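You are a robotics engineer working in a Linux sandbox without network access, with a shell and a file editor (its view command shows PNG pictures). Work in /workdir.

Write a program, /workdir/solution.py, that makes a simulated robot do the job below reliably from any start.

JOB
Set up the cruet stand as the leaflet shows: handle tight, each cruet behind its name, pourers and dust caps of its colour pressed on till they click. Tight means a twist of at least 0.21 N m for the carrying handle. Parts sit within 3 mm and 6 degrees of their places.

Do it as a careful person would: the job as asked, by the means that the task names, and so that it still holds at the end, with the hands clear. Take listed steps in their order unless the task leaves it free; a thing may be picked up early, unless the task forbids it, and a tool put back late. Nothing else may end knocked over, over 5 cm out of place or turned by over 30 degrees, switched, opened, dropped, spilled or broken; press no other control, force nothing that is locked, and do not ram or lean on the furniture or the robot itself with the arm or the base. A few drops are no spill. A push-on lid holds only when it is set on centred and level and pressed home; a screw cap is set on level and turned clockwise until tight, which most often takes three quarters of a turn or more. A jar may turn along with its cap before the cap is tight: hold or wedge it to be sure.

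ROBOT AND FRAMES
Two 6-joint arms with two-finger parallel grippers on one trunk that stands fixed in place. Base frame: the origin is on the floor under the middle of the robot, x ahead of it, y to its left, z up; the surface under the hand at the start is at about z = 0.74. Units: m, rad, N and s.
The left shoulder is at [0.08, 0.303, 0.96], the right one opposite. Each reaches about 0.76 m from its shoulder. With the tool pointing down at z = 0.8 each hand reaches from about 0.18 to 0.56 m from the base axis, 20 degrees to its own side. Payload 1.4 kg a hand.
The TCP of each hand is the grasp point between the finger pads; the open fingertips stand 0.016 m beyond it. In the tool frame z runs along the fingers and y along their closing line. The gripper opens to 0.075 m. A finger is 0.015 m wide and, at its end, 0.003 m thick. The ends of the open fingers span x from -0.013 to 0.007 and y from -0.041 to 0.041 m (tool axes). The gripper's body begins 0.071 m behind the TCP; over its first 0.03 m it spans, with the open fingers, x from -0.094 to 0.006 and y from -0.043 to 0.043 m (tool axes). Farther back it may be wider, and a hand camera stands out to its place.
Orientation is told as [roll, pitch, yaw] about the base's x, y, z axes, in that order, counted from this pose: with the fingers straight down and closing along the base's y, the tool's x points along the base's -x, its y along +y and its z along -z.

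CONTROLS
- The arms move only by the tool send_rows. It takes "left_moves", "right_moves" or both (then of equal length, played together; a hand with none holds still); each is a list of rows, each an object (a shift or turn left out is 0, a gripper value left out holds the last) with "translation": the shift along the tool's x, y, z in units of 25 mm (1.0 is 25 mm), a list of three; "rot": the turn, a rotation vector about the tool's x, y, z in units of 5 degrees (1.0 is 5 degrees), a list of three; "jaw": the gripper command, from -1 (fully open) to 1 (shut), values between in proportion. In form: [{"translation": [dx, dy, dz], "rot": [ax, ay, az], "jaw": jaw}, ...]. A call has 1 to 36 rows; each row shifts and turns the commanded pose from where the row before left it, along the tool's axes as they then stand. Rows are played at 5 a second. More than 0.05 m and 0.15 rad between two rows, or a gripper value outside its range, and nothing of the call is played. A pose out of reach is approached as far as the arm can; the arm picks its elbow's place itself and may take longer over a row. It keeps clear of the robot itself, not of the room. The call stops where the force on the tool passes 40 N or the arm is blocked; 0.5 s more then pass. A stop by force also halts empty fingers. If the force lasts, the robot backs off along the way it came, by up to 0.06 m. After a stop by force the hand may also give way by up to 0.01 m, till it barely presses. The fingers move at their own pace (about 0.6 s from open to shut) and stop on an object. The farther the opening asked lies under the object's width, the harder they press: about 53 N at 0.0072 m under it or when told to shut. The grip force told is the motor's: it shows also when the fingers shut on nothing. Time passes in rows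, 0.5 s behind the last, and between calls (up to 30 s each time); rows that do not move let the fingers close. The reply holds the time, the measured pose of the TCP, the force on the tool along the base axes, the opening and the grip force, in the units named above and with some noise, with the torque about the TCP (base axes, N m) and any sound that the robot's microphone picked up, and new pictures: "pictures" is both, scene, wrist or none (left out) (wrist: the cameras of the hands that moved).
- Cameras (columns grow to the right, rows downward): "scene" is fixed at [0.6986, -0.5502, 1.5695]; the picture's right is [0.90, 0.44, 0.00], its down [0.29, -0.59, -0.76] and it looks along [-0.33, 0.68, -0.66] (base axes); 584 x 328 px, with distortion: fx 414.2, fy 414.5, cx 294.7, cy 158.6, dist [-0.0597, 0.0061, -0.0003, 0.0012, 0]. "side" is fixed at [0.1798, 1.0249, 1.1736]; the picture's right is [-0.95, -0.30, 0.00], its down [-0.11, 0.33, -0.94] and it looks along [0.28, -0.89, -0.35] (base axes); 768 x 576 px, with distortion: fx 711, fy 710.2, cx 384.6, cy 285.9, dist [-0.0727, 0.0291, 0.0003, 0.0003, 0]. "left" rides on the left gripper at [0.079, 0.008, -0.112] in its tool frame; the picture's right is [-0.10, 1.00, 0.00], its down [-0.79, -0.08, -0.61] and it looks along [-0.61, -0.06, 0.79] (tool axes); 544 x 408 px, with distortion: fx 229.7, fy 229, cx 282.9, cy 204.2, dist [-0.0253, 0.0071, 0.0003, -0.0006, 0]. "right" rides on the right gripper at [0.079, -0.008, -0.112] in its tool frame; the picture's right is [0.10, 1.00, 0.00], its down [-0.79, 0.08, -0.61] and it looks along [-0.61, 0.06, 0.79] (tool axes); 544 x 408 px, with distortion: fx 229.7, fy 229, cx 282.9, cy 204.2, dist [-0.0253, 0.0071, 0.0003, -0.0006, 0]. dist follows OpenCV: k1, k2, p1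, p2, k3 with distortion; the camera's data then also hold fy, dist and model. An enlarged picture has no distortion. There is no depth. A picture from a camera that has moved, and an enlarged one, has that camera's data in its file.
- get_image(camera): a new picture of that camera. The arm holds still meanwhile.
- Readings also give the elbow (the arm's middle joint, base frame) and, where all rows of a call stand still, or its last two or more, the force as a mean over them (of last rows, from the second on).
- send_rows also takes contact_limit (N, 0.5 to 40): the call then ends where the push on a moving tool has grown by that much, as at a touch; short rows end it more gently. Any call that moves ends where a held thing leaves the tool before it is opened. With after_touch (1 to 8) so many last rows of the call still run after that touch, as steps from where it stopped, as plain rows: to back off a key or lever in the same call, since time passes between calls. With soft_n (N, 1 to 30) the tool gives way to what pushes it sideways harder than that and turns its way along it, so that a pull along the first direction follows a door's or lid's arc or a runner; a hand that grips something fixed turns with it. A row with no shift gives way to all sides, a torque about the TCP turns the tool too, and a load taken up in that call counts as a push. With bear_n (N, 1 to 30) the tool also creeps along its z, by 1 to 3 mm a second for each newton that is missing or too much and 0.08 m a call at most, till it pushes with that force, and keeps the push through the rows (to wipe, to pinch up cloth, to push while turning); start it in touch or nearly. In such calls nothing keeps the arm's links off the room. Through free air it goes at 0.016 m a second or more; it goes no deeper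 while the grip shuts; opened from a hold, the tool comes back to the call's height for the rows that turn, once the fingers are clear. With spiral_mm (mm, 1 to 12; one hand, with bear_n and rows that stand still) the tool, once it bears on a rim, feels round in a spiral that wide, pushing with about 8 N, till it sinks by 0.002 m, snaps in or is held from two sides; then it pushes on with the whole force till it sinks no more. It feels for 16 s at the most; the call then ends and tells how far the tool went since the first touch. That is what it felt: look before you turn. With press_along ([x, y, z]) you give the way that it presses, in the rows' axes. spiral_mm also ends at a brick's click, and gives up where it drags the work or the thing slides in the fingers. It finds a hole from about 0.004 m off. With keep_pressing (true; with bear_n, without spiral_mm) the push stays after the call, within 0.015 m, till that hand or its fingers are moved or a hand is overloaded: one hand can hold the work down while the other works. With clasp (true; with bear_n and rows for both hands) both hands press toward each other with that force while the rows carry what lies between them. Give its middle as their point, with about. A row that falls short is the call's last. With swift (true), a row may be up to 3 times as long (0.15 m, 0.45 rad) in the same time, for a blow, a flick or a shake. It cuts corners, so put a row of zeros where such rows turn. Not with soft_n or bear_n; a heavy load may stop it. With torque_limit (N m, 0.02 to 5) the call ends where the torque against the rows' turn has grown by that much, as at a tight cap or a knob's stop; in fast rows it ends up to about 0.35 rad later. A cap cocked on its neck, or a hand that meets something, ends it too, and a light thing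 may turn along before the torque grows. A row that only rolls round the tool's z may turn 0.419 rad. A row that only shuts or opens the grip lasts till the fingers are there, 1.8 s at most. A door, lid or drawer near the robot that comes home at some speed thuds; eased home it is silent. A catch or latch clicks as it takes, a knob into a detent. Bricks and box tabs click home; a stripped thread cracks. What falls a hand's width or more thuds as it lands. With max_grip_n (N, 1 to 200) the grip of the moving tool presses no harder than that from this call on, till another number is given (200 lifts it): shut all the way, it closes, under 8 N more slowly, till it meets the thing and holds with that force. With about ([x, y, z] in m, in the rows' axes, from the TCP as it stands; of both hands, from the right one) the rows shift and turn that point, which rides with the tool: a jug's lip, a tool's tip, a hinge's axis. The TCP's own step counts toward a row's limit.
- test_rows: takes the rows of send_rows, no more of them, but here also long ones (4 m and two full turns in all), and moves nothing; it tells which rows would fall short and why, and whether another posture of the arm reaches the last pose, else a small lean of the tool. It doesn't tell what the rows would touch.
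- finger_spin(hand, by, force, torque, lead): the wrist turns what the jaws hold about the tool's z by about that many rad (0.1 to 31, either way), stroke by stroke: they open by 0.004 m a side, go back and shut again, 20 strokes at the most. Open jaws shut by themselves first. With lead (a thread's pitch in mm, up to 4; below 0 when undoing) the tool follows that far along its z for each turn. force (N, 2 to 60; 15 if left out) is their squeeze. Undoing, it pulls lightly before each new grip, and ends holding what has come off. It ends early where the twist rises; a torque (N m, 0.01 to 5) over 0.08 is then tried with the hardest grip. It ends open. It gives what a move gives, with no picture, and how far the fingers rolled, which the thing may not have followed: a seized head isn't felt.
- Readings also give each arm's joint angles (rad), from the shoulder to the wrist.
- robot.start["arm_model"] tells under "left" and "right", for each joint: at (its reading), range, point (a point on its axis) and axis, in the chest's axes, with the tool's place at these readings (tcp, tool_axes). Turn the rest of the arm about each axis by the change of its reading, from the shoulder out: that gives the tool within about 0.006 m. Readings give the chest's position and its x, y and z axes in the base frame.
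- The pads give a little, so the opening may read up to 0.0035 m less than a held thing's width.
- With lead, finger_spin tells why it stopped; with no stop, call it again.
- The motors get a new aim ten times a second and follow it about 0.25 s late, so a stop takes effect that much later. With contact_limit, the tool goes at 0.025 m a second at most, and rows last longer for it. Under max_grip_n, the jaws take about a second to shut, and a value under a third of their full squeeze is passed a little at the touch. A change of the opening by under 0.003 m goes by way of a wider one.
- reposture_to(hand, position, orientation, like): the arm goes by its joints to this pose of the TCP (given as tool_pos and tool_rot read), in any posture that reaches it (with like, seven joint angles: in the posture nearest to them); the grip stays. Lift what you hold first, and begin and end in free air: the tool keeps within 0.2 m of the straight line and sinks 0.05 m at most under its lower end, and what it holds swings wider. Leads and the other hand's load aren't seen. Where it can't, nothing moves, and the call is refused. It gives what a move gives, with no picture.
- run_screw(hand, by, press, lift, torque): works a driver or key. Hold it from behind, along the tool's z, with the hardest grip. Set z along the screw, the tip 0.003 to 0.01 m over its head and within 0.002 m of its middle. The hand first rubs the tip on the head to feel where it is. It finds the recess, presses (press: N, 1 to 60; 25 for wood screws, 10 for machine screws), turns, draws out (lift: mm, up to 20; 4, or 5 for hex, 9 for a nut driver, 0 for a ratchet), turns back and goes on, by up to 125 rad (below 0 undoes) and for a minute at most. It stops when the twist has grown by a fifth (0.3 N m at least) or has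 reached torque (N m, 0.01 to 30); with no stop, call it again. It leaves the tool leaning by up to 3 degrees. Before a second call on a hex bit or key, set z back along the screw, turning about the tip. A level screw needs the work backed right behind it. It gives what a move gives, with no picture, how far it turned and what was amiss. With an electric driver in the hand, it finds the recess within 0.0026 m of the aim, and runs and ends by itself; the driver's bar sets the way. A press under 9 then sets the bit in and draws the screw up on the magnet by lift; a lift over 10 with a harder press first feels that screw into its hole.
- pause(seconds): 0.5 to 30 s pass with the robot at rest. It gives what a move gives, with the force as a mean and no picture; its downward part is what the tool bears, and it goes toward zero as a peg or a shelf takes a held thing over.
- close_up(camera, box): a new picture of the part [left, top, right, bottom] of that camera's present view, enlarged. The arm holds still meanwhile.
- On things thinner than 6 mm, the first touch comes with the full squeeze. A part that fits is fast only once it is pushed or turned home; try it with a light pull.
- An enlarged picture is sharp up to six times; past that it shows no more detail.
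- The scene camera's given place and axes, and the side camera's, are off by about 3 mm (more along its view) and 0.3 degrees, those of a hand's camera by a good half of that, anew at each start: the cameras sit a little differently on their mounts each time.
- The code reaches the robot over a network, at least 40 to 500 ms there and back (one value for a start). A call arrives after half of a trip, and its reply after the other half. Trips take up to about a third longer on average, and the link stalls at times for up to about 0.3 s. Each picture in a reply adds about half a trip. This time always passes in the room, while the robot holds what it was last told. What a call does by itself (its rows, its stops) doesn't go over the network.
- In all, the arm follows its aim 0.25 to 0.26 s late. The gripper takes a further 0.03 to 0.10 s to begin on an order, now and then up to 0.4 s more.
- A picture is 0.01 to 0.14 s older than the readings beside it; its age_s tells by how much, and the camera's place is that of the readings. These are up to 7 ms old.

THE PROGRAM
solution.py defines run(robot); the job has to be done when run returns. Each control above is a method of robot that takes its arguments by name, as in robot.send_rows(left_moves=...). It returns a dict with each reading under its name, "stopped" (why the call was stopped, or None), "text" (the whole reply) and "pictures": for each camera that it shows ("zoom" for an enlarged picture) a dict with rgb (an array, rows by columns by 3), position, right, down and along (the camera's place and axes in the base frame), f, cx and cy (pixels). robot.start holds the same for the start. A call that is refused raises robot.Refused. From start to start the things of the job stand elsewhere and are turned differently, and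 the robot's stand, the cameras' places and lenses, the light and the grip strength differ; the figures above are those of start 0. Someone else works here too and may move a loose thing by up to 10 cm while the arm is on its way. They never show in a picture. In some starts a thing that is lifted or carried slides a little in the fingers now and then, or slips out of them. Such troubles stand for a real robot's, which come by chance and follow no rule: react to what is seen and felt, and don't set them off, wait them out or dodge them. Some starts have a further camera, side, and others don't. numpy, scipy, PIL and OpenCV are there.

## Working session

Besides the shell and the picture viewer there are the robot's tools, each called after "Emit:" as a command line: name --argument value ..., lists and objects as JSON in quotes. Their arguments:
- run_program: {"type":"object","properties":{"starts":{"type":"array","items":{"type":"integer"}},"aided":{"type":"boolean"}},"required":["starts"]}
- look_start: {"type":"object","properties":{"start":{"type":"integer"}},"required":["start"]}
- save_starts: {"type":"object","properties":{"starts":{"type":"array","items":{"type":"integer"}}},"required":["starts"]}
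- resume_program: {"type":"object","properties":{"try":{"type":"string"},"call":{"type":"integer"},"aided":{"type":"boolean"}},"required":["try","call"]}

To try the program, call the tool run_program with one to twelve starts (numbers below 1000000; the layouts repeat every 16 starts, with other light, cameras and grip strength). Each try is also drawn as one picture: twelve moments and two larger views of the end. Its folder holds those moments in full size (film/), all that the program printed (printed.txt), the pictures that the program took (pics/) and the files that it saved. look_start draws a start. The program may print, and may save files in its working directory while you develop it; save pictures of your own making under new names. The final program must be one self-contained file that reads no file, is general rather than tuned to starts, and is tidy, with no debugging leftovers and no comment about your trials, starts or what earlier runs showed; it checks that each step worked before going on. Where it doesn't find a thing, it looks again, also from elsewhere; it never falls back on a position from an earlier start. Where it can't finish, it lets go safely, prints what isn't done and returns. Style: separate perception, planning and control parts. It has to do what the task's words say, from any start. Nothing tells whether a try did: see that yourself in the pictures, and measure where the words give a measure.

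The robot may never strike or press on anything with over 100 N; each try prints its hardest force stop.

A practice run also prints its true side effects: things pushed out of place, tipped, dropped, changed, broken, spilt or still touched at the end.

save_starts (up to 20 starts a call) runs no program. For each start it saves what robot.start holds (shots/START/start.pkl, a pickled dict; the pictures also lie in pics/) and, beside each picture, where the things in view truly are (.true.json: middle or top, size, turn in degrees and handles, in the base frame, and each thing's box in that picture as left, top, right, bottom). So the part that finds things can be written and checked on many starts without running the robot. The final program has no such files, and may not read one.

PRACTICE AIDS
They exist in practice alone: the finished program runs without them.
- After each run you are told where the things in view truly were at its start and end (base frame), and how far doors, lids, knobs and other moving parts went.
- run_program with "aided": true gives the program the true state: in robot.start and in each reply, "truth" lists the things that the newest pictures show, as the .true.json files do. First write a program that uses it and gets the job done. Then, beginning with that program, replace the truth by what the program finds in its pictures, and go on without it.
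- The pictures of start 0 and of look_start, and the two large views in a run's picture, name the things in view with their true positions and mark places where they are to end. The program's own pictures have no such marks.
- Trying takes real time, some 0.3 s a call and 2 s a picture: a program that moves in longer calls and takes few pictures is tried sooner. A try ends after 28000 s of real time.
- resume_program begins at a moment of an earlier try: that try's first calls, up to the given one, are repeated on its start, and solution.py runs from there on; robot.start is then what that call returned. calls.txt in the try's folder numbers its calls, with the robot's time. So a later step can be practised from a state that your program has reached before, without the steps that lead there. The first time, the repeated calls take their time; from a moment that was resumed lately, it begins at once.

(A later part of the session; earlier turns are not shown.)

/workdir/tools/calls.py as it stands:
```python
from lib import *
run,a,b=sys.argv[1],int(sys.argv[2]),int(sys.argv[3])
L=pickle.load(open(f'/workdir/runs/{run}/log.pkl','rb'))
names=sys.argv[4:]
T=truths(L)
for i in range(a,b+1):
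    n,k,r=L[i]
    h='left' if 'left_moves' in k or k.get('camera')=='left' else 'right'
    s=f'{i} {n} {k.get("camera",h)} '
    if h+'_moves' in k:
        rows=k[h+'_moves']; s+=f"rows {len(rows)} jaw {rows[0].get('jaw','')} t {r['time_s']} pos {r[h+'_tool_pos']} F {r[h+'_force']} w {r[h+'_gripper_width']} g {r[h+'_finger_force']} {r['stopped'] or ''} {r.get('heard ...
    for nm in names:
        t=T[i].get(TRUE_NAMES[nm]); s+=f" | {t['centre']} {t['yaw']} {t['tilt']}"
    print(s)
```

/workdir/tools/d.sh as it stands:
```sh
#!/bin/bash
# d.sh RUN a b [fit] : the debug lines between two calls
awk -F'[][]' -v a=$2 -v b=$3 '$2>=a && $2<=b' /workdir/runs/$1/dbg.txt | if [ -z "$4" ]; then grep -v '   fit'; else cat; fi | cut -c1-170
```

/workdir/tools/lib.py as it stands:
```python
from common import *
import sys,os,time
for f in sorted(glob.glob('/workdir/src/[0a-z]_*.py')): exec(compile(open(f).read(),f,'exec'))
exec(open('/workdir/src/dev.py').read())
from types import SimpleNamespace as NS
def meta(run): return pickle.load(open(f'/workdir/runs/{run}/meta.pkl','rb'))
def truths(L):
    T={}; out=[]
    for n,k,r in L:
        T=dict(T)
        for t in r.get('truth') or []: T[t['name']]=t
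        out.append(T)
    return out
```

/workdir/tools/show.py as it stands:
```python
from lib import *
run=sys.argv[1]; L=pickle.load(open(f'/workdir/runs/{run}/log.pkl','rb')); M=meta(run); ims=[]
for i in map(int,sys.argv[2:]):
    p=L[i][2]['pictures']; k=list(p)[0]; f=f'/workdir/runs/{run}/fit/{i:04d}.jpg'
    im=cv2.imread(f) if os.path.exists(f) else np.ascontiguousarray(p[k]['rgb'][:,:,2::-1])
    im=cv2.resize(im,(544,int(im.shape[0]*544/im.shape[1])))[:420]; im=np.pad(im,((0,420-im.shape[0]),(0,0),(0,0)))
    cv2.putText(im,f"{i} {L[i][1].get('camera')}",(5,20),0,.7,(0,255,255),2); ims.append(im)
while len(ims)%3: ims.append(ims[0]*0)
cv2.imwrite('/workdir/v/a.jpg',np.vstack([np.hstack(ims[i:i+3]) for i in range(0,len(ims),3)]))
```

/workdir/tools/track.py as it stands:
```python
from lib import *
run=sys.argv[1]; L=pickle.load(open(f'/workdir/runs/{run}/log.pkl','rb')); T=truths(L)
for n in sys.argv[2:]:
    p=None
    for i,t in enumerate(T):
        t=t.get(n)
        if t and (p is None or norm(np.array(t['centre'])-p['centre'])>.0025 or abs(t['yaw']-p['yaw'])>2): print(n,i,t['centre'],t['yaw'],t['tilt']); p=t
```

View /workdir/v/a.jpg

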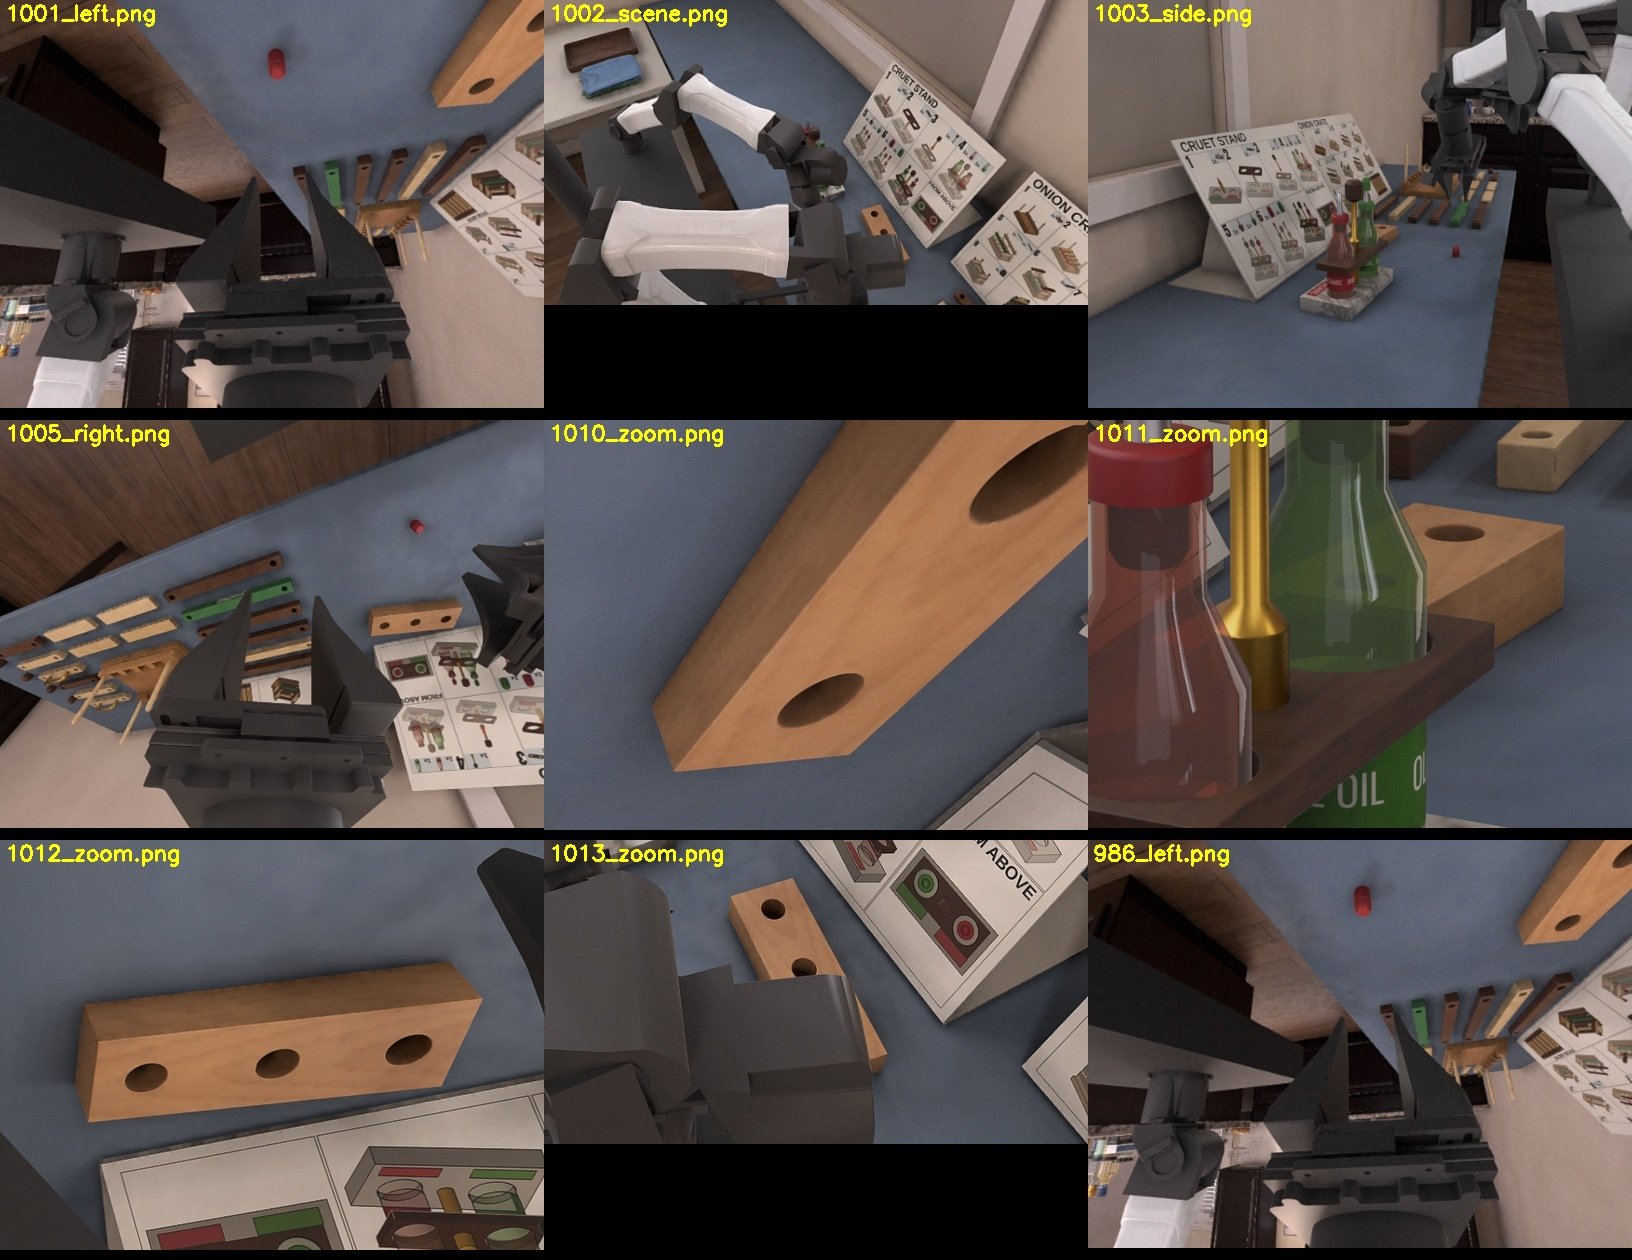

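```bash
cd /workdir/tools; python show.py 020_start88 140 145 184 195 209 259
```

```text
(no output)
```

View /workdir/v/a.jpg

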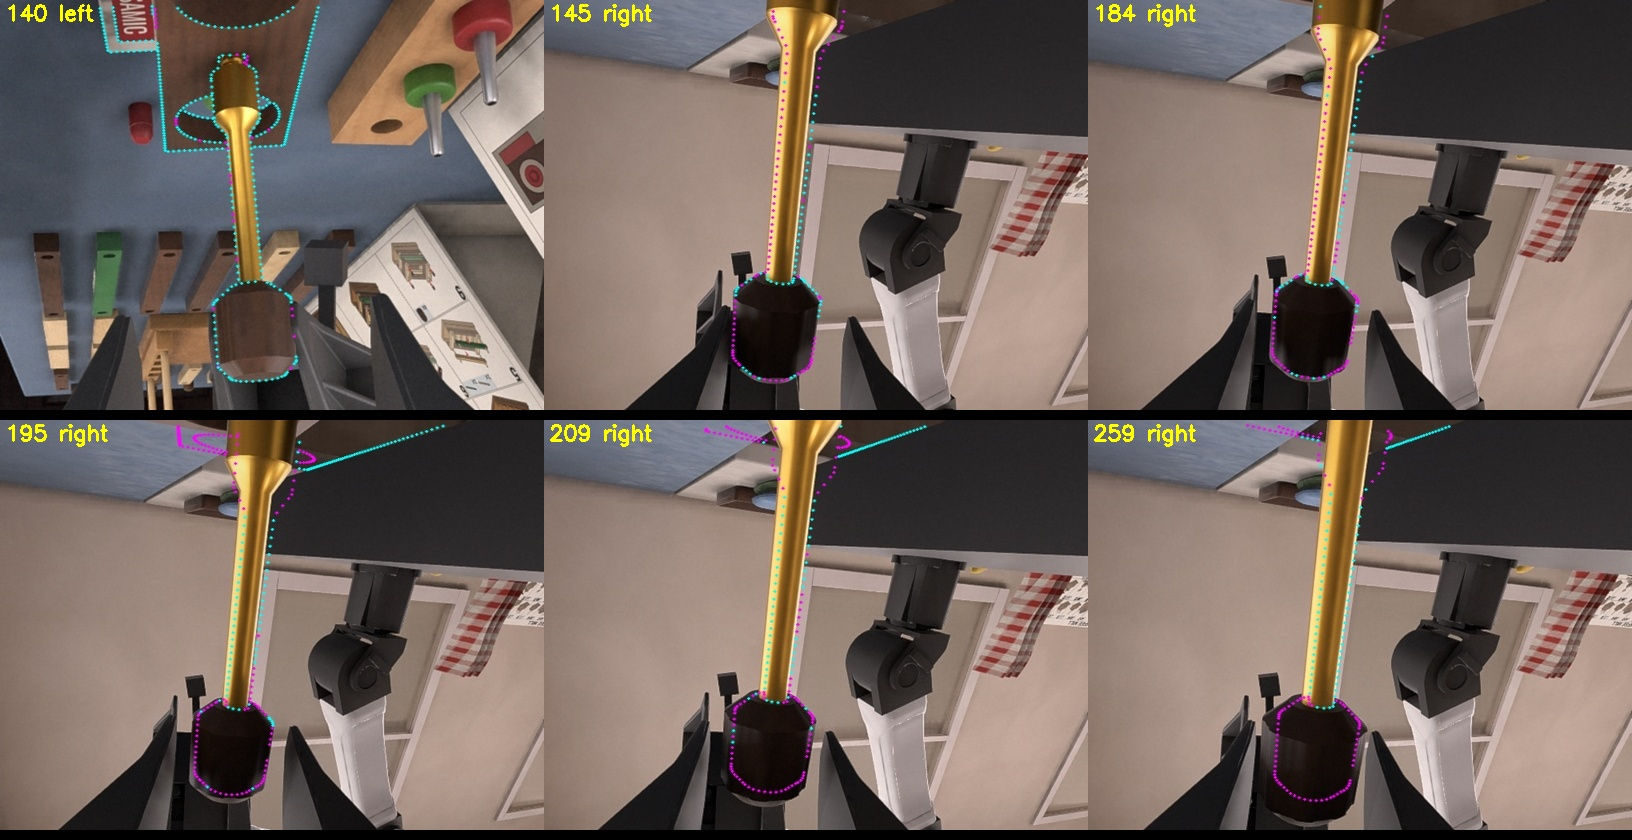

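```bash
cd /workdir/tools; ./d.sh 020_start88 83 102; echo; ./d.sh 020_start86 84 215 | cut -c1-200; grep -h "pick handle" ../runs/01[349]_start*/dbg.txt | awk '{print $6}' | sort | uniq -c | tr '\n' ';'; sed -n 150,215p ../src/d_parts.py
```

```text
[89] suspects -> 4 ['green cap']
[93] examine handle ['side', 'left', 'scene'] [(1.38, [0.402, -0.101, 0.749], 87), (1.37, [0.402, -0.101, 0.748], 84), (1.36, [0.402, -0.1, 0.748], 86), (1.34, [0.402, -0
[96] examine -> trust 1.31 [ 0.4  -0.1   0.75] 86
[96] find_again -> handle  [ 0.4  -0.1   0.75] lean 86 err [-0.2  0.8 -0.1]
[96] examine green cap ['side', 'scene'] [(1.31, [0.331, -0.104, 0.747], 90), (1.31, [0.332, -0.125, 0.747], 90), (1.15, [0.332, -0.106, 0.747], 90), (1.15, [0.33, -0.128
[98] examine -> trust 1.19 [ 0.33 -0.1   0.75] 90
[98] find_again -> green cap  [ 0.33 -0.1   0.75] lean 90 err [-0.5  1.4  0.3]
[98] pick handle right tilt 1.35 width 0.03 cost 6.62
[102] suspects -> 1 []

[84] DROPPED handle from [ 0.43 -0.18  0.84] to [0.462, -0.206, 0.77] -127.0 106 
[84] SETBACK the held thing left the tool (deliberate)
[84] recover False
[91] suspects -> 4 []
[95] examine handle ['side', 'scene', 'right'] [(1.71, [0.413, -0.169, 0.787], 104), (1.7, [0.414, -0.168, 0.787], 106), (1.7, [0.415, -0.165, 0.783], 103), (1.69, [0.414
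[98] examine -> trust 0.87 [ 0.42 -0.16  0.78] 106
[98] find_again -> handle  [ 0.42 -0.16  0.78] lean 106 err [-0.6  7.2 -3.4]
[98] pick handle right tilt 1.50 width 0.03 cost 3.85
[102] suspects -> 1 []
[114] SETBACK the fingers did not close on the handle
[114] recover False
[121] suspects -> 4 []
[121] pick handle right tilt 1.50 width 0.03 cost 4.66
[124] suspects -> 1 []
[136] SETBACK the fingers did not close on the handle
[136] recover True
[143] suspects -> 4 []
[143] pick handle right tilt 1.50 width 0.03 cost 5.49
[146] suspects -> 1 []
[158] SETBACK the fingers did not close on the handle
[158] recover False
[165] suspects -> 4 []
[165] pick handle right tilt 1.50 width 0.03 cost 6.62
[168] suspects -> 1 []
[180] SETBACK the fingers did not close on the handle
[180] recover False
[187] suspects -> 4 []
[187] pick handle right tilt 2.40 width 0.03 cost 2.39
[190] suspects -> 1 []
[202] pick -> w 0.0283
[202] set_down [ 0.32 -0.09  0.75]
[211] press -> 1.5 0 F [1.1 0.2 1.3]  handle off [ 208.1 -124.1  -73.4] turn [ 86.9 -23.  -48.2] fast False TRUE ([-117.1, -164.0, -129.0], 87, 15.0)
[214] SETBACK the handle has been put down anew
      3 0.30;      5 0.45;      7 0.60;      6 0.75;     14 0.90;      1 1.05;      2 1.50;class Kind:
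    """A sort of thing.

    key: its most telling surface, and that surface's height
    symmetry: the turn that leaves it the same (0: any); facing: the range of its yaw
    holds: where it can be gripped; it goes on its seat by the first
    offsets: places across it to grip; slack: how far it may slide in the fingers
    lift: the rise that frees it from its rest; play: how far it may shift and turn unnoticed
    in_rack: its height when it stands in the rack; on_side: the height and slope of its axis when it lies"""

    def __init__(self, shape, key, symmetry=0.0, facing=None, holds=(), offsets=(0,), slack=5, lift=20,
                 weight=0.0, play=(0.15, 0.15), in_rack=None, on_side=None):
        self.shape, self.symmetry, self.weight, self.play = shape, symmetry, weight, play
        self.key, self.mark, self.facing = SURFACE[key[0]], UP * key[1] * MM, facing or (0, symmetry)
        self.holds, self.offsets = holds, np.array(offsets) * MM
        self.slack, self.lift = slack * MM, lift * MM
        self.rests = {}
        if in_rack is not None:
            self.rests['in the rack'] = self.resting(in_rack, 0)
        if shape.low[2] > -10 * MM:
            self.rests['standing'] = self.resting(0, 0)
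        if on_side is not None:
            self.rests['lying'] = self.resting(on_side[0], (90 - on_side[1]) * DEG)

    def resting(self, height, lean):
        middle = rot_y(lean) @ self.shape.middle
        return pose_of((-middle[0], -middle[1], TABLE_Z + height * MM), rot_y(lean))


TRUNK = trunk_shape()
KINDS = {
    'base': Kind(base_shape(), ('marble', BASE_HEIGHT), 2 * np.pi, play=((0.1, 0.1, 0), (0, 0, 0.1))),
    'rack': Kind(rack_shape(), ('beech', RACK_HEIGHT), np.pi),
    'guard': Kind(guard_shape(), ('walnut', GUARD_HEIGHT), np.pi,
                  holds=[Hold(58, 2.5), Hold(6.7, 2.5, y=25.6), Hold(6.7, 2.5, y=-25.6)],
                  offsets=(0, 22, -22, WELL_X, -WELL_X), weight=0.5, play=(0.2, (0.3, 0.3, 1.5))),
    'handle': Kind(handle_shape(), ('brass', 55), holds=[Hold(30, 95), Hold(9, 45), Hold(18, 3)],
                   slack=9, lift=35, weight=0.7, in_rack=6, on_side=(8.9, 3.7)),
}
for hue in ('green', 'red'):
    KINDS[hue + ' cruet'] = Kind(cruet_shape(hue), (hue + ' glass', 70),
                                 holds=[Hold(25, 107), Hold(44, 62), Hold(44, 35), Hold(44, 8)],
                                 slack=8, weight=1.2, play=(0.4, 0.7), on_side=(22, 0))
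    KINDS[hue + ' pourer'] = Kind(pourer_shape(hue), (hue, 8), holds=[Hold(27.6, 2), Hold(7, 32)], lift=28,
                                  weight=0.1, in_rack=28.2, on_side=(13.9, 0))
    KINDS[hue + ' cap'] = Kind(cap_shape(hue), (hue, 11),
                               holds=[Hold(15, 4), Hold(22, -4.5, z=11, roll=90), Hold(22, -4.5, z=11, roll=-90)],
                               offsets=(0, 3, -3), slack=7, on_side=(7.5, 0))
for name in ('leaflet', 'other leaflet'):
    KINDS[name] = Kind(leaflet_shape(), ('paper', 130), 2 * np.pi, facing=(-165 * DEG, -15 * DEG))
```

```bash
cd /workdir/tools; python calls.py 020_start86 103 115 handle | cut -c1-210; python calls.py 020_start86 133 136 handle| cut -c1-210;python calls.py 020_start86 156 158 handle| cut -c1-210; python calls.py 020_start86 178 180 handle| cut -c1-210; ./d.sh 020_start86 102 136 fit | grep fit; python show.py 020_start86 96 104 110 126 132 198
```

```text
103 send_rows right rows 3 jaw  t 154.0 pos [0.4966, -0.241, 0.8171] F [-7.4, 0.3, 3.8] w 0.0469 g 0.0   | [0.462, -0.206, 0.77] -127.0 106
104 close_up right  | [0.462, -0.206, 0.77] -127.0 106
105 send_rows right rows 4 jaw  t 155.6 pos [0.4931, -0.2336, 0.7906] F [-6.5, -0.6, 5.8] w 0.0469 g 0.0   | [0.462, -0.206, 0.77] -127.0 106
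106 send_rows right rows 2 jaw  t 156.5 pos [0.4931, -0.2353, 0.7913] F [-5.6, 0.2, 6.5] w 0.0469 g 0.2   | [0.462, -0.206, 0.77] -127.0 106
107 send_rows right rows 2 jaw  t 157.5 pos [0.4927, -0.236, 0.7928] F [-7.3, 0.7, 7.1] w 0.0469 g 0.1   | [0.462, -0.206, 0.77] -127.0 106
108 send_rows right rows 2 jaw  t 158.5 pos [0.4922, -0.2345, 0.7899] F [-0.3, -0.5, 5.1] w 0.0469 g 0.0   | [0.462, -0.206, 0.77] -127.0 106
109 close_up right  | [0.462, -0.206, 0.77] -127.0 106
110 send_rows right rows 3 jaw  t 159.9 pos [0.4906, -0.2333, 0.7886] F [-7.8, -1.2, 10.6] w 0.0466 g 0.1   | [0.462, -0.206, 0.77] -127.0 106
111 send_rows right rows 3 jaw  t 161.1 pos [0.4887, -0.2334, 0.791] F [-10.2, -0.7, 7.9] w 0.0468 g 0.1   | [0.462, -0.206, 0.77] -127.0 106
112 send_rows right rows 4 jaw  t 162.4 pos [0.4864, -0.2335, 0.7834] F [-0.9, -1.5, 8.1] w 0.0468 g 0.1   | [0.462, -0.206, 0.77] -127.0 106
113 send_rows right rows 3 jaw  t 163.6 pos [0.4853, -0.2338, 0.7855] F [-9.3, -0.5, 7.3] w 0.0468 g 0.1   | [0.462, -0.206, 0.77] -127.0 106
114 send_rows right rows 1 jaw 1.0 t 164.8 pos [0.4913, -0.2347, 0.7866] F [-5.2, -0.9, 6.9] w 0.0 g 45.0   | [0.463, -0.203, 0.769] -128.0 106
115 send_rows right rows 2 jaw  t 165.8 pos [0.4874, -0.2351, 0.7894] F [-1.3, -0.4, 2.3] w 0.0 g 44.3   | [0.463, -0.203, 0.769] -128.0 106
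133 send_rows right rows 3 jaw  t 184.0 pos [0.4892, -0.2329, 0.7927] F [-11.5, -3.5, 13.0] w 0.0468 g 0.0   | [0.463, -0.203, 0.769] -128.0 106
134 send_rows right rows 4 jaw  t 185.3 pos [0.4883, -0.2323, 0.7873] F [-2.6, -3.6, 10.0] w 0.0469 g 0.1   | [0.463, -0.203, 0.769] -128.0 106
135 send_rows right rows 3 jaw  t 186.5 pos [0.4872, -0.2317, 0.7853] F [-9.0, -2.8, 14.2] w 0.0469 g 0.1   | [0.463, -0.203, 0.769] -128.0 106
136 send_rows right rows 1 jaw 1.0 t 187.5 pos [0.4966, -0.2273, 0.7856] F [-3.6, -2.3, 7.7] w 0.0 g 40.7   | [0.467, -0.197, 0.769] -119.0 106
156 send_rows right rows 5 jaw  t 209.5 pos [0.4929, -0.2335, 0.7982] F [-8.3, -3.9, 9.3] w 0.0468 g 0.0   | [0.467, -0.197, 0.769] -119.0 106
157 send_rows right rows 5 jaw  t 211.1 pos [0.4929, -0.2331, 0.7984] F [-12.7, -4.1, 7.3] w 0.0468 g 0.1   | [0.467, -0.197, 0.769] -119.0 106
158 send_rows right rows 1 jaw 1.0 t 212.2 pos [0.507, -0.2334, 0.7944] F [-2.3, -3.0, 6.7] w 0.0 g 44.7   | [0.467, -0.197, 0.769] -119.0 106
178 send_rows right rows 5 jaw  t 234.0 pos [0.4999, -0.2245, 0.8112] F [-10.7, -1.6, 10.2] w 0.0464 g 0.1   | [0.467, -0.197, 0.769] -119.0 106
179 send_rows right rows 7 jaw  t 236.0 pos [0.498, -0.2242, 0.8042] F [-3.5, -3.0, 10.0] w 0.0464 g 0.1   | [0.467, -0.197, 0.769] -119.0 106
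180 send_rows right rows 1 jaw 1.0 t 237.2 pos [0.5098, -0.2265, 0.7978] F [-0.3, -0.6, 4.2] w 0.0 g 39.4   | [0.467, -0.197, 0.769] -119.0 106
[104]    fit right handle 0.75 [-1.6 -0.3  1.6]
[109]    fit right handle 0.82 [ 0.7 -1.   0.5]
[126]    fit right handle 0.72 [0.6 4.5 0.7]
[131]    fit right handle 0.82 [ 1.6 -1.   0.6]Traceback (most recent call last):
  File "/workdir/tools/show.py", line 4, in <module>
    p=L[i][2]['pictures']; k=list(p)[0]; f=f'/workdir/runs/{run}/fit/{i:04d}.jpg'
                             ~~~~~~~^^^
IndexError: list index out of range
```

```bash
cd /workdir/tools; ./d.sh 020_start88 444 530 | cut -c1-180; python track.py 020_start88 "vinegar cruet" | head; python calls.py 020_start88 455 460 | cut -c1-220; python calls.py 020_start88 470 479 "red cruet"| cut -c1-220; ./d.sh 020_start88 715 790 | cut -c1-180
```

```text
[444] DROPPED red cruet from [0.49 0.31 0.82] to [0.493, 0.322, 0.804] -127.0 0 
[444] SETBACK the held thing left the tool (deliberate)
[444] recover False
[451] suspects -> 4 []
[455] examine red cruet ['left', 'side', 'scene'] [(2.03, [0.489, 0.327, 0.739], 2), (1.93, [0.489, 0.325, 0.74], 0), (1.92, [0.49, 0.327, 0.738], 2), (1.89, [0.487, 0.32
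[458] examine -> trust 1.78 [0.49 0.32 0.74] 0
[458] find_again -> red cruet  [0.49 0.32 0.74] lean 0 err [-1.4  2.3 -0. ]
[458] pick red cruet left tilt 0.15 width 0.025 cost 0.10
[459] SETBACK the left arm fell short
[463] suspects -> 4 []
[463] pick red cruet left tilt 0.15 width 0.025 cost 0.10
[466] suspects -> 1 []
[478] SETBACK the fingers did not close on the red cruet
[478] recover True
[485] suspects -> 4 ['red cruet']
[489] examine red cruet ['left', 'side', 'scene'] [(1.94, [0.499, 0.35, 0.742], 2), (1.93, [0.498, 0.35, 0.741], 2), (1.9, [0.5, 0.349, 0.743], 3), (1.83, [0.499, 0.349, 
[492] examine -> trust 1.75 [0.5  0.35 0.74] 0
[492] find_again -> red cruet  [0.5  0.35 0.74] lean 0 err [-0.2  3.4 -0. ]
[492] pick red cruet left tilt 0.15 width 0.025 cost 0.11
[495] suspects -> 1 []
[502] SETBACK the red cruet is not where it was
[502] recover False
[509] suspects -> 4 []
[513] examine red cruet ['left', 'side', 'scene'] [(2.3, [0.498, 0.347, 0.74], 0), (2.03, [0.498, 0.348, 0.742], 2), (1.99, [0.499, 0.344, 0.742], 3), (1.98, [0.498, 0.34
[516] examine -> trust 1.70 [0.5  0.35 0.74] 0
[516] find_again -> red cruet  [0.5  0.35 0.74] lean 0 err [-0.9  3.2  0. ]
[516] pick red cruet left tilt 0.15 width 0.025 cost 0.47
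[519] suspects -> 1 []
vinegar cruet 0 [0.512, 0.377, 0.804] -122.0 0
vinegar cruet 438 [0.512, 0.378, 0.821] -122.0 1
vinegar cruet 440 [0.496, 0.322, 0.863] -127.0 3
vinegar cruet 441 [0.493, 0.322, 0.804] -127.0 0
vinegar cruet 472 [0.496, 0.321, 0.805] -127.0 3
vinegar cruet 474 [0.503, 0.321, 0.806] -126.0 9
vinegar cruet 475 [0.506, 0.32, 0.807] -126.0 12
vinegar cruet 476 [0.509, 0.32, 0.807] -125.0 15
vinegar cruet 478 [0.506, 0.33, 0.807] 178.0 14
vinegar cruet 479 [0.5, 0.331, 0.807] 178.0 12
455 get_image right 
456 close_up left 
457 close_up side 
458 close_up scene 
459 send_rows left rows 1 jaw -0.1200000000000001 t 721.9 pos [0.5127, 0.3037, 0.9903] F [2.1, 0.8, 1.1] w 0.0421 g 0.0  
460 get_image scene 
470 send_rows left rows 3 jaw  t 735.8 pos [0.4777, 0.3201, 0.8862] F [-4.1, -0.5, 3.1] w 0.0421 g 0.0   | [0.495, 0.322, 0.805] -127.0 2
471 send_rows left rows 2 jaw  t 736.8 pos [0.477, 0.3192, 0.886] F [-3.5, -0.6, 2.9] w 0.0421 g 0.1   | [0.495, 0.321, 0.805] -127.0 2
472 send_rows left rows 3 jaw  t 738.1 pos [0.4798, 0.3188, 0.8864] F [-0.5, 0.2, 4.1] w 0.0421 g 0.0   | [0.496, 0.321, 0.805] -127.0 3
473 close_up left  | [0.496, 0.321, 0.805] -127.0 3
474 send_rows left rows 4 jaw  t 739.8 pos [0.4931, 0.3192, 0.8854] F [-4.6, -0.4, 7.9] w 0.0421 g 0.4   | [0.503, 0.321, 0.806] -126.0 9
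475 send_rows left rows 3 jaw  t 741.1 pos [0.4989, 0.3175, 0.8851] F [-3.2, 0.3, 7.9] w 0.0421 g 0.4   | [0.506, 0.32, 0.807] -126.0 12
476 send_rows left rows 3 jaw  t 742.3 pos [0.5035, 0.3184, 0.8839] F [-4.6, -1.5, 6.7] w 0.0421 g 0.7   | [0.509, 0.32, 0.807] -125.0 15
477 send_rows left rows 3 jaw  t 743.6 pos [0.5062, 0.3189, 0.8838] F [-1.8, -1.2, 6.8] w 0.0421 g 0.3   | [0.511, 0.32, 0.807] -125.0 16
478 send_rows left rows 1 jaw 1.0 t 744.6 pos [0.5019, 0.3184, 0.8866] F [0.3, -0.6, 12.8] w 0.0 g 40.2   | [0.506, 0.33, 0.807] 178.0 14
479 send_rows left rows 2 jaw  t 745.6 pos [0.4895, 0.3178, 0.8878] F [2.1, -0.2, 4.3] w 0.0 g 40.1   | [0.5, 0.331, 0.807] 178.0 12
[723] pick -> w 0.0137
[723] SETBACK there is no room to seat the green cap
[723] recover False
[728] suspects -> 4 []
[728] SETBACK there is no room to seat the green cap
[728] recover False
[733] suspects -> 4 []
[733] SETBACK there is no room to seat the green cap
[733] recover True
[733] set_down [ 0.33 -0.1   0.75]
[738] press -> 1.5 0 F [-0.1 -0.1  1.5]  green cap off [ 212.3  -21.6 -170.6] turn [-86.7  29.8 -36.8] fast False TRUE ([63.0, -214.1, -179.0], 89, -176.0)
[745] suspects -> 4 []
[749] examine green cap ['right', 'left'] [(1.7, [0.33, -0.105, 0.747], 90), (1.35, [0.329, -0.105, 0.747], 90), (1.35, [0.332, -0.127, 0.747], 90), (0.43, [0.332, -0.119
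[751] examine -> trust 1.27 [ 0.33 -0.1   0.75] 90
[751] find_again -> green cap  [ 0.33 -0.1   0.75] lean 90 err [ 0.   1.4 -1. ]
[751] pick green cap left tilt 1.57 width 0.022 cost 1.95
[757] suspects -> 1 []
[771] pick -> w 0.0211
[771] set_down [0.43 0.13 0.75]
[781] press -> 1.5 0 F [-0.3  0.5  4.1]  green cap off [  33.2  162.3 -171.4] turn [ 88.5  29.7 -52.6] fast False TRUE ([155.0, 35.9, -180.0], 90, 52.0)
[784] SETBACK the green cap has been put down anew
[788] suspects -> 4 []
```

```bash
cd /workdir/tools; ./d.sh 020_start88 455 503 fit | grep " fit" | tail -12| cut -c1-180;  python calls.py 020_start88 464 470 "red cruet"| cut -c1-220; python show.py 020_start88 456 466 468 473 497 502
```

```text
[492]    fit scene red cruet 0.94 [-0.8 -0.5 -0.4]
[492]    fit left red cruet 0.97 [ 0.4 -0.8 -2.8]
[492]    fit side red cruet 0.88 [-2.6 -0.3 -0.8]
[492]    fit scene red cruet 0.94 [-0.7 -0.5 -0.4]
[492]    fit left red cruet 0.99 [ 1.1 -1.1  0.5]
[492]    fit side red cruet 0.88 [-1.2 -0.9 -0.1]
[492]    fit scene red cruet 0.93 [-0.2  0.  -0.4]
[492]    fit left red cruet 0.98 [2.5 0.2 0.7]
[492]    fit side red cruet 0.88 [-1.1 -0.8 -0.1]
[492]    fit scene red cruet 0.93 [-0.2  0.1 -0.3]
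[497]    fit left red cruet 0.98 [ 0.8 -1.1  0.1]
[502]    fit left red cruet 0.39 [0. 0. 0.]
464 send_rows left rows 1 jaw -0.1200000000000001 t 727.1 pos [0.5126, 0.3037, 0.9902] F [1.7, -0.5, 0.8] w 0.0421 g 0.0   | [0.493, 0.322, 0.804] -127.0 0
465 send_rows left rows 18 jaw  t 731.4 pos [0.4752, 0.3167, 0.91] F [4.9, -0.4, 1.1] w 0.0421 g 0.1   | [0.493, 0.322, 0.804] -127.0 0
466 get_image left  | [0.493, 0.322, 0.804] -127.0 0
467 send_rows left rows 1 jaw  t 732.8 pos [0.4738, 0.3169, 0.9092] F [-1.5, 0.1, 0.7] w 0.0421 g 0.1   | [0.493, 0.322, 0.804] -127.0 0
468 close_up left  | [0.493, 0.322, 0.804] -127.0 0
469 send_rows left rows 4 jaw  t 734.5 pos [0.4764, 0.3205, 0.8864] F [-3.7, -0.3, 1.0] w 0.0421 g 0.1   | [0.494, 0.322, 0.804] -127.0 1
470 send_rows left rows 3 jaw  t 735.8 pos [0.4777, 0.3201, 0.8862] F [-4.1, -0.5, 3.1] w 0.0421 g 0.0   | [0.495, 0.322, 0.805] -127.0 2
```

View /workdir/v/a.jpg

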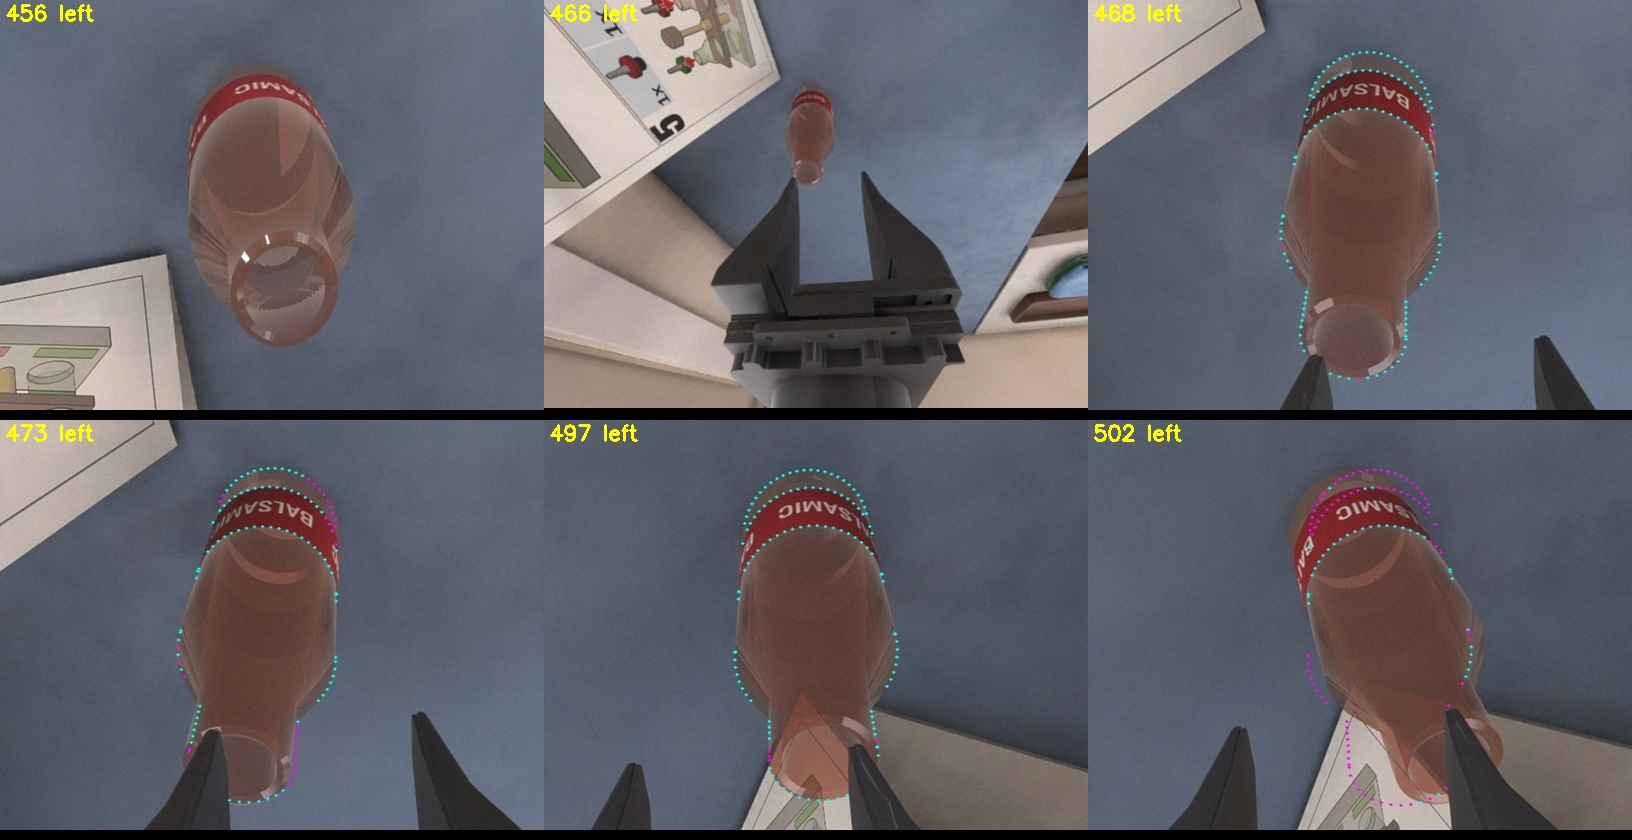

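```bash
cd /workdir/tools; ./d.sh 020_start88 466 474 fit | cut -c1-180; python calls.py 020_start88 496 502 "red cruet"| cut -c1-220;  python calls.py 020_start88 520 530 "red cruet"| cut -c1-220; python calls.py 020_start88 427 437 "red cruet"| cut -c1-220
```

```text
[466] suspects -> 1 []
[468]    fit left red cruet 0.97 [ 0.5  1.6 -0.5]
[473]    fit left red cruet 0.72 [ 2.   1.  -1.3]
496 send_rows left rows 1 jaw  t 785.7 pos [0.481, 0.3505, 0.9] F [-3.0, 0.5, 0.3] w 0.0421 g 0.0   | [0.498, 0.344, 0.804] 176.0 0
497 close_up left  | [0.498, 0.344, 0.804] 176.0 0
498 send_rows left rows 3 jaw  t 787.4 pos [0.4858, 0.3506, 0.8852] F [3.2, 0.8, 10.2] w 0.0417 g 0.1   | [0.503, 0.346, 0.805] 176.0 5
499 send_rows left rows 2 jaw  t 788.4 pos [0.4916, 0.3524, 0.8853] F [-4.1, 0.4, 4.3] w 0.0421 g 0.0   | [0.507, 0.347, 0.806] 176.0 8
500 send_rows left rows 2 jaw  t 789.5 pos [0.4912, 0.3514, 0.8855] F [-2.2, -0.2, 4.2] w 0.0421 g 0.1   | [0.507, 0.346, 0.806] 175.0 7
501 send_rows left rows 2 jaw  t 790.5 pos [0.4927, 0.3499, 0.8853] F [-2.1, 1.4, 6.4] w 0.0421 g 0.0   | [0.507, 0.346, 0.806] 175.0 8
502 close_up left  | [0.507, 0.346, 0.806] 175.0 8
520 send_rows left rows 1 jaw  t 832.3 pos [0.4818, 0.3413, 0.8998] F [-0.7, -0.3, -0.1] w 0.0417 g 0.1   | [0.499, 0.344, 0.804] 176.0 0
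521 close_up left  | [0.499, 0.344, 0.804] 176.0 0
522 send_rows left rows 4 jaw  t 834.0 pos [0.4803, 0.3435, 0.8691] F [2.8, 0.5, 0.7] w 0.0417 g 0.0   | [0.499, 0.344, 0.804] 176.0 0
523 send_rows left rows 3 jaw  t 835.3 pos [0.4812, 0.3441, 0.8681] F [-5.1, -1.1, -1.1] w 0.0421 g 0.2   | [0.499, 0.344, 0.804] 176.0 0
524 send_rows left rows 3 jaw  t 836.5 pos [0.4799, 0.3445, 0.8669] F [-2.5, -0.6, 0.3] w 0.0421 g 0.0   | [0.499, 0.345, 0.804] 176.0 1
525 send_rows left rows 3 jaw  t 837.8 pos [0.4796, 0.3434, 0.8664] F [-4.3, -1.0, -0.8] w 0.0421 g 0.1   | [0.499, 0.345, 0.804] 176.0 1
526 close_up left  | [0.499, 0.345, 0.804] 176.0 1
527 send_rows left rows 3 jaw  t 839.4 pos [0.4837, 0.3453, 0.8577] F [-3.3, -0.3, 0.4] w 0.0421 g 0.0   | [0.499, 0.344, 0.804] 176.0 0
528 send_rows left rows 2 jaw  t 840.4 pos [0.4858, 0.3462, 0.8562] F [1.5, -0.6, -0.3] w 0.0421 g 0.0   | [0.499, 0.344, 0.804] 176.0 0
529 send_rows left rows 2 jaw  t 841.5 pos [0.4847, 0.3463, 0.8558] F [-2.6, -1.2, -0.2] w 0.0421 g 0.6   | [0.498, 0.345, 0.804] 176.0 1
530 send_rows left rows 3 jaw  t 842.7 pos [0.4827, 0.3457, 0.8545] F [-3.1, -1.4, -0.4] w 0.0421 g 0.2   | [0.498, 0.345, 0.804] 176.0 1
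427 send_rows left rows 1 jaw -0.1200000000000001 t 661.3 pos [0.2612, 0.0986, 0.9382] F [1.0, -1.1, -0.9] w 0.0421 g 0.0   | [0.512, 0.377, 0.804] -122.0 0
428 send_rows left rows 19 jaw  t 665.8 pos [0.5116, 0.3771, 0.9143] F [-8.0, -1.9, -2.1] w 0.0421 g 0.2   | [0.512, 0.377, 0.804] -122.0 0
429 get_image left  | [0.512, 0.377, 0.804] -122.0 0
430 send_rows left rows 1 jaw  t 667.4 pos [0.5108, 0.3789, 0.9107] F [0.4, -0.3, 1.0] w 0.0421 g 0.2   | [0.512, 0.377, 0.804] -122.0 0
431 close_up left  | [0.512, 0.377, 0.804] -122.0 0
432 send_rows left rows 3 jaw  t 669.0 pos [0.5095, 0.3815, 0.8827] F [-2.0, -0.7, 1.0] w 0.0421 g 0.0   | [0.512, 0.377, 0.804] -122.0 0
433 send_rows left rows 1 jaw  t 669.8 pos [0.5095, 0.3821, 0.8784] F [-4.2, -2.1, -0.9] w 0.0421 g 0.1   | [0.512, 0.377, 0.804] -122.0 0
434 close_up left  | [0.512, 0.377, 0.804] -122.0 0
435 send_rows left rows 2 jaw  t 671.2 pos [0.5116, 0.3826, 0.8673] F [2.3, 0.0, 2.0] w 0.0421 g 0.1   | [0.512, 0.377, 0.804] -122.0 0
436 send_rows left rows 1 jaw  t 672.0 pos [0.5121, 0.3824, 0.8641] F [-5.7, -1.1, -0.2] w 0.0421 g 0.1   | [0.512, 0.377, 0.804] -122.0 0
437 send_rows left rows 1 jaw 1.0 t 673.5 pos [0.5123, 0.3826, 0.8644] F [2.0, -0.4, 1.0] w 0.0242 g 52.2   | [0.512, 0.378, 0.804] -122.0 0
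```

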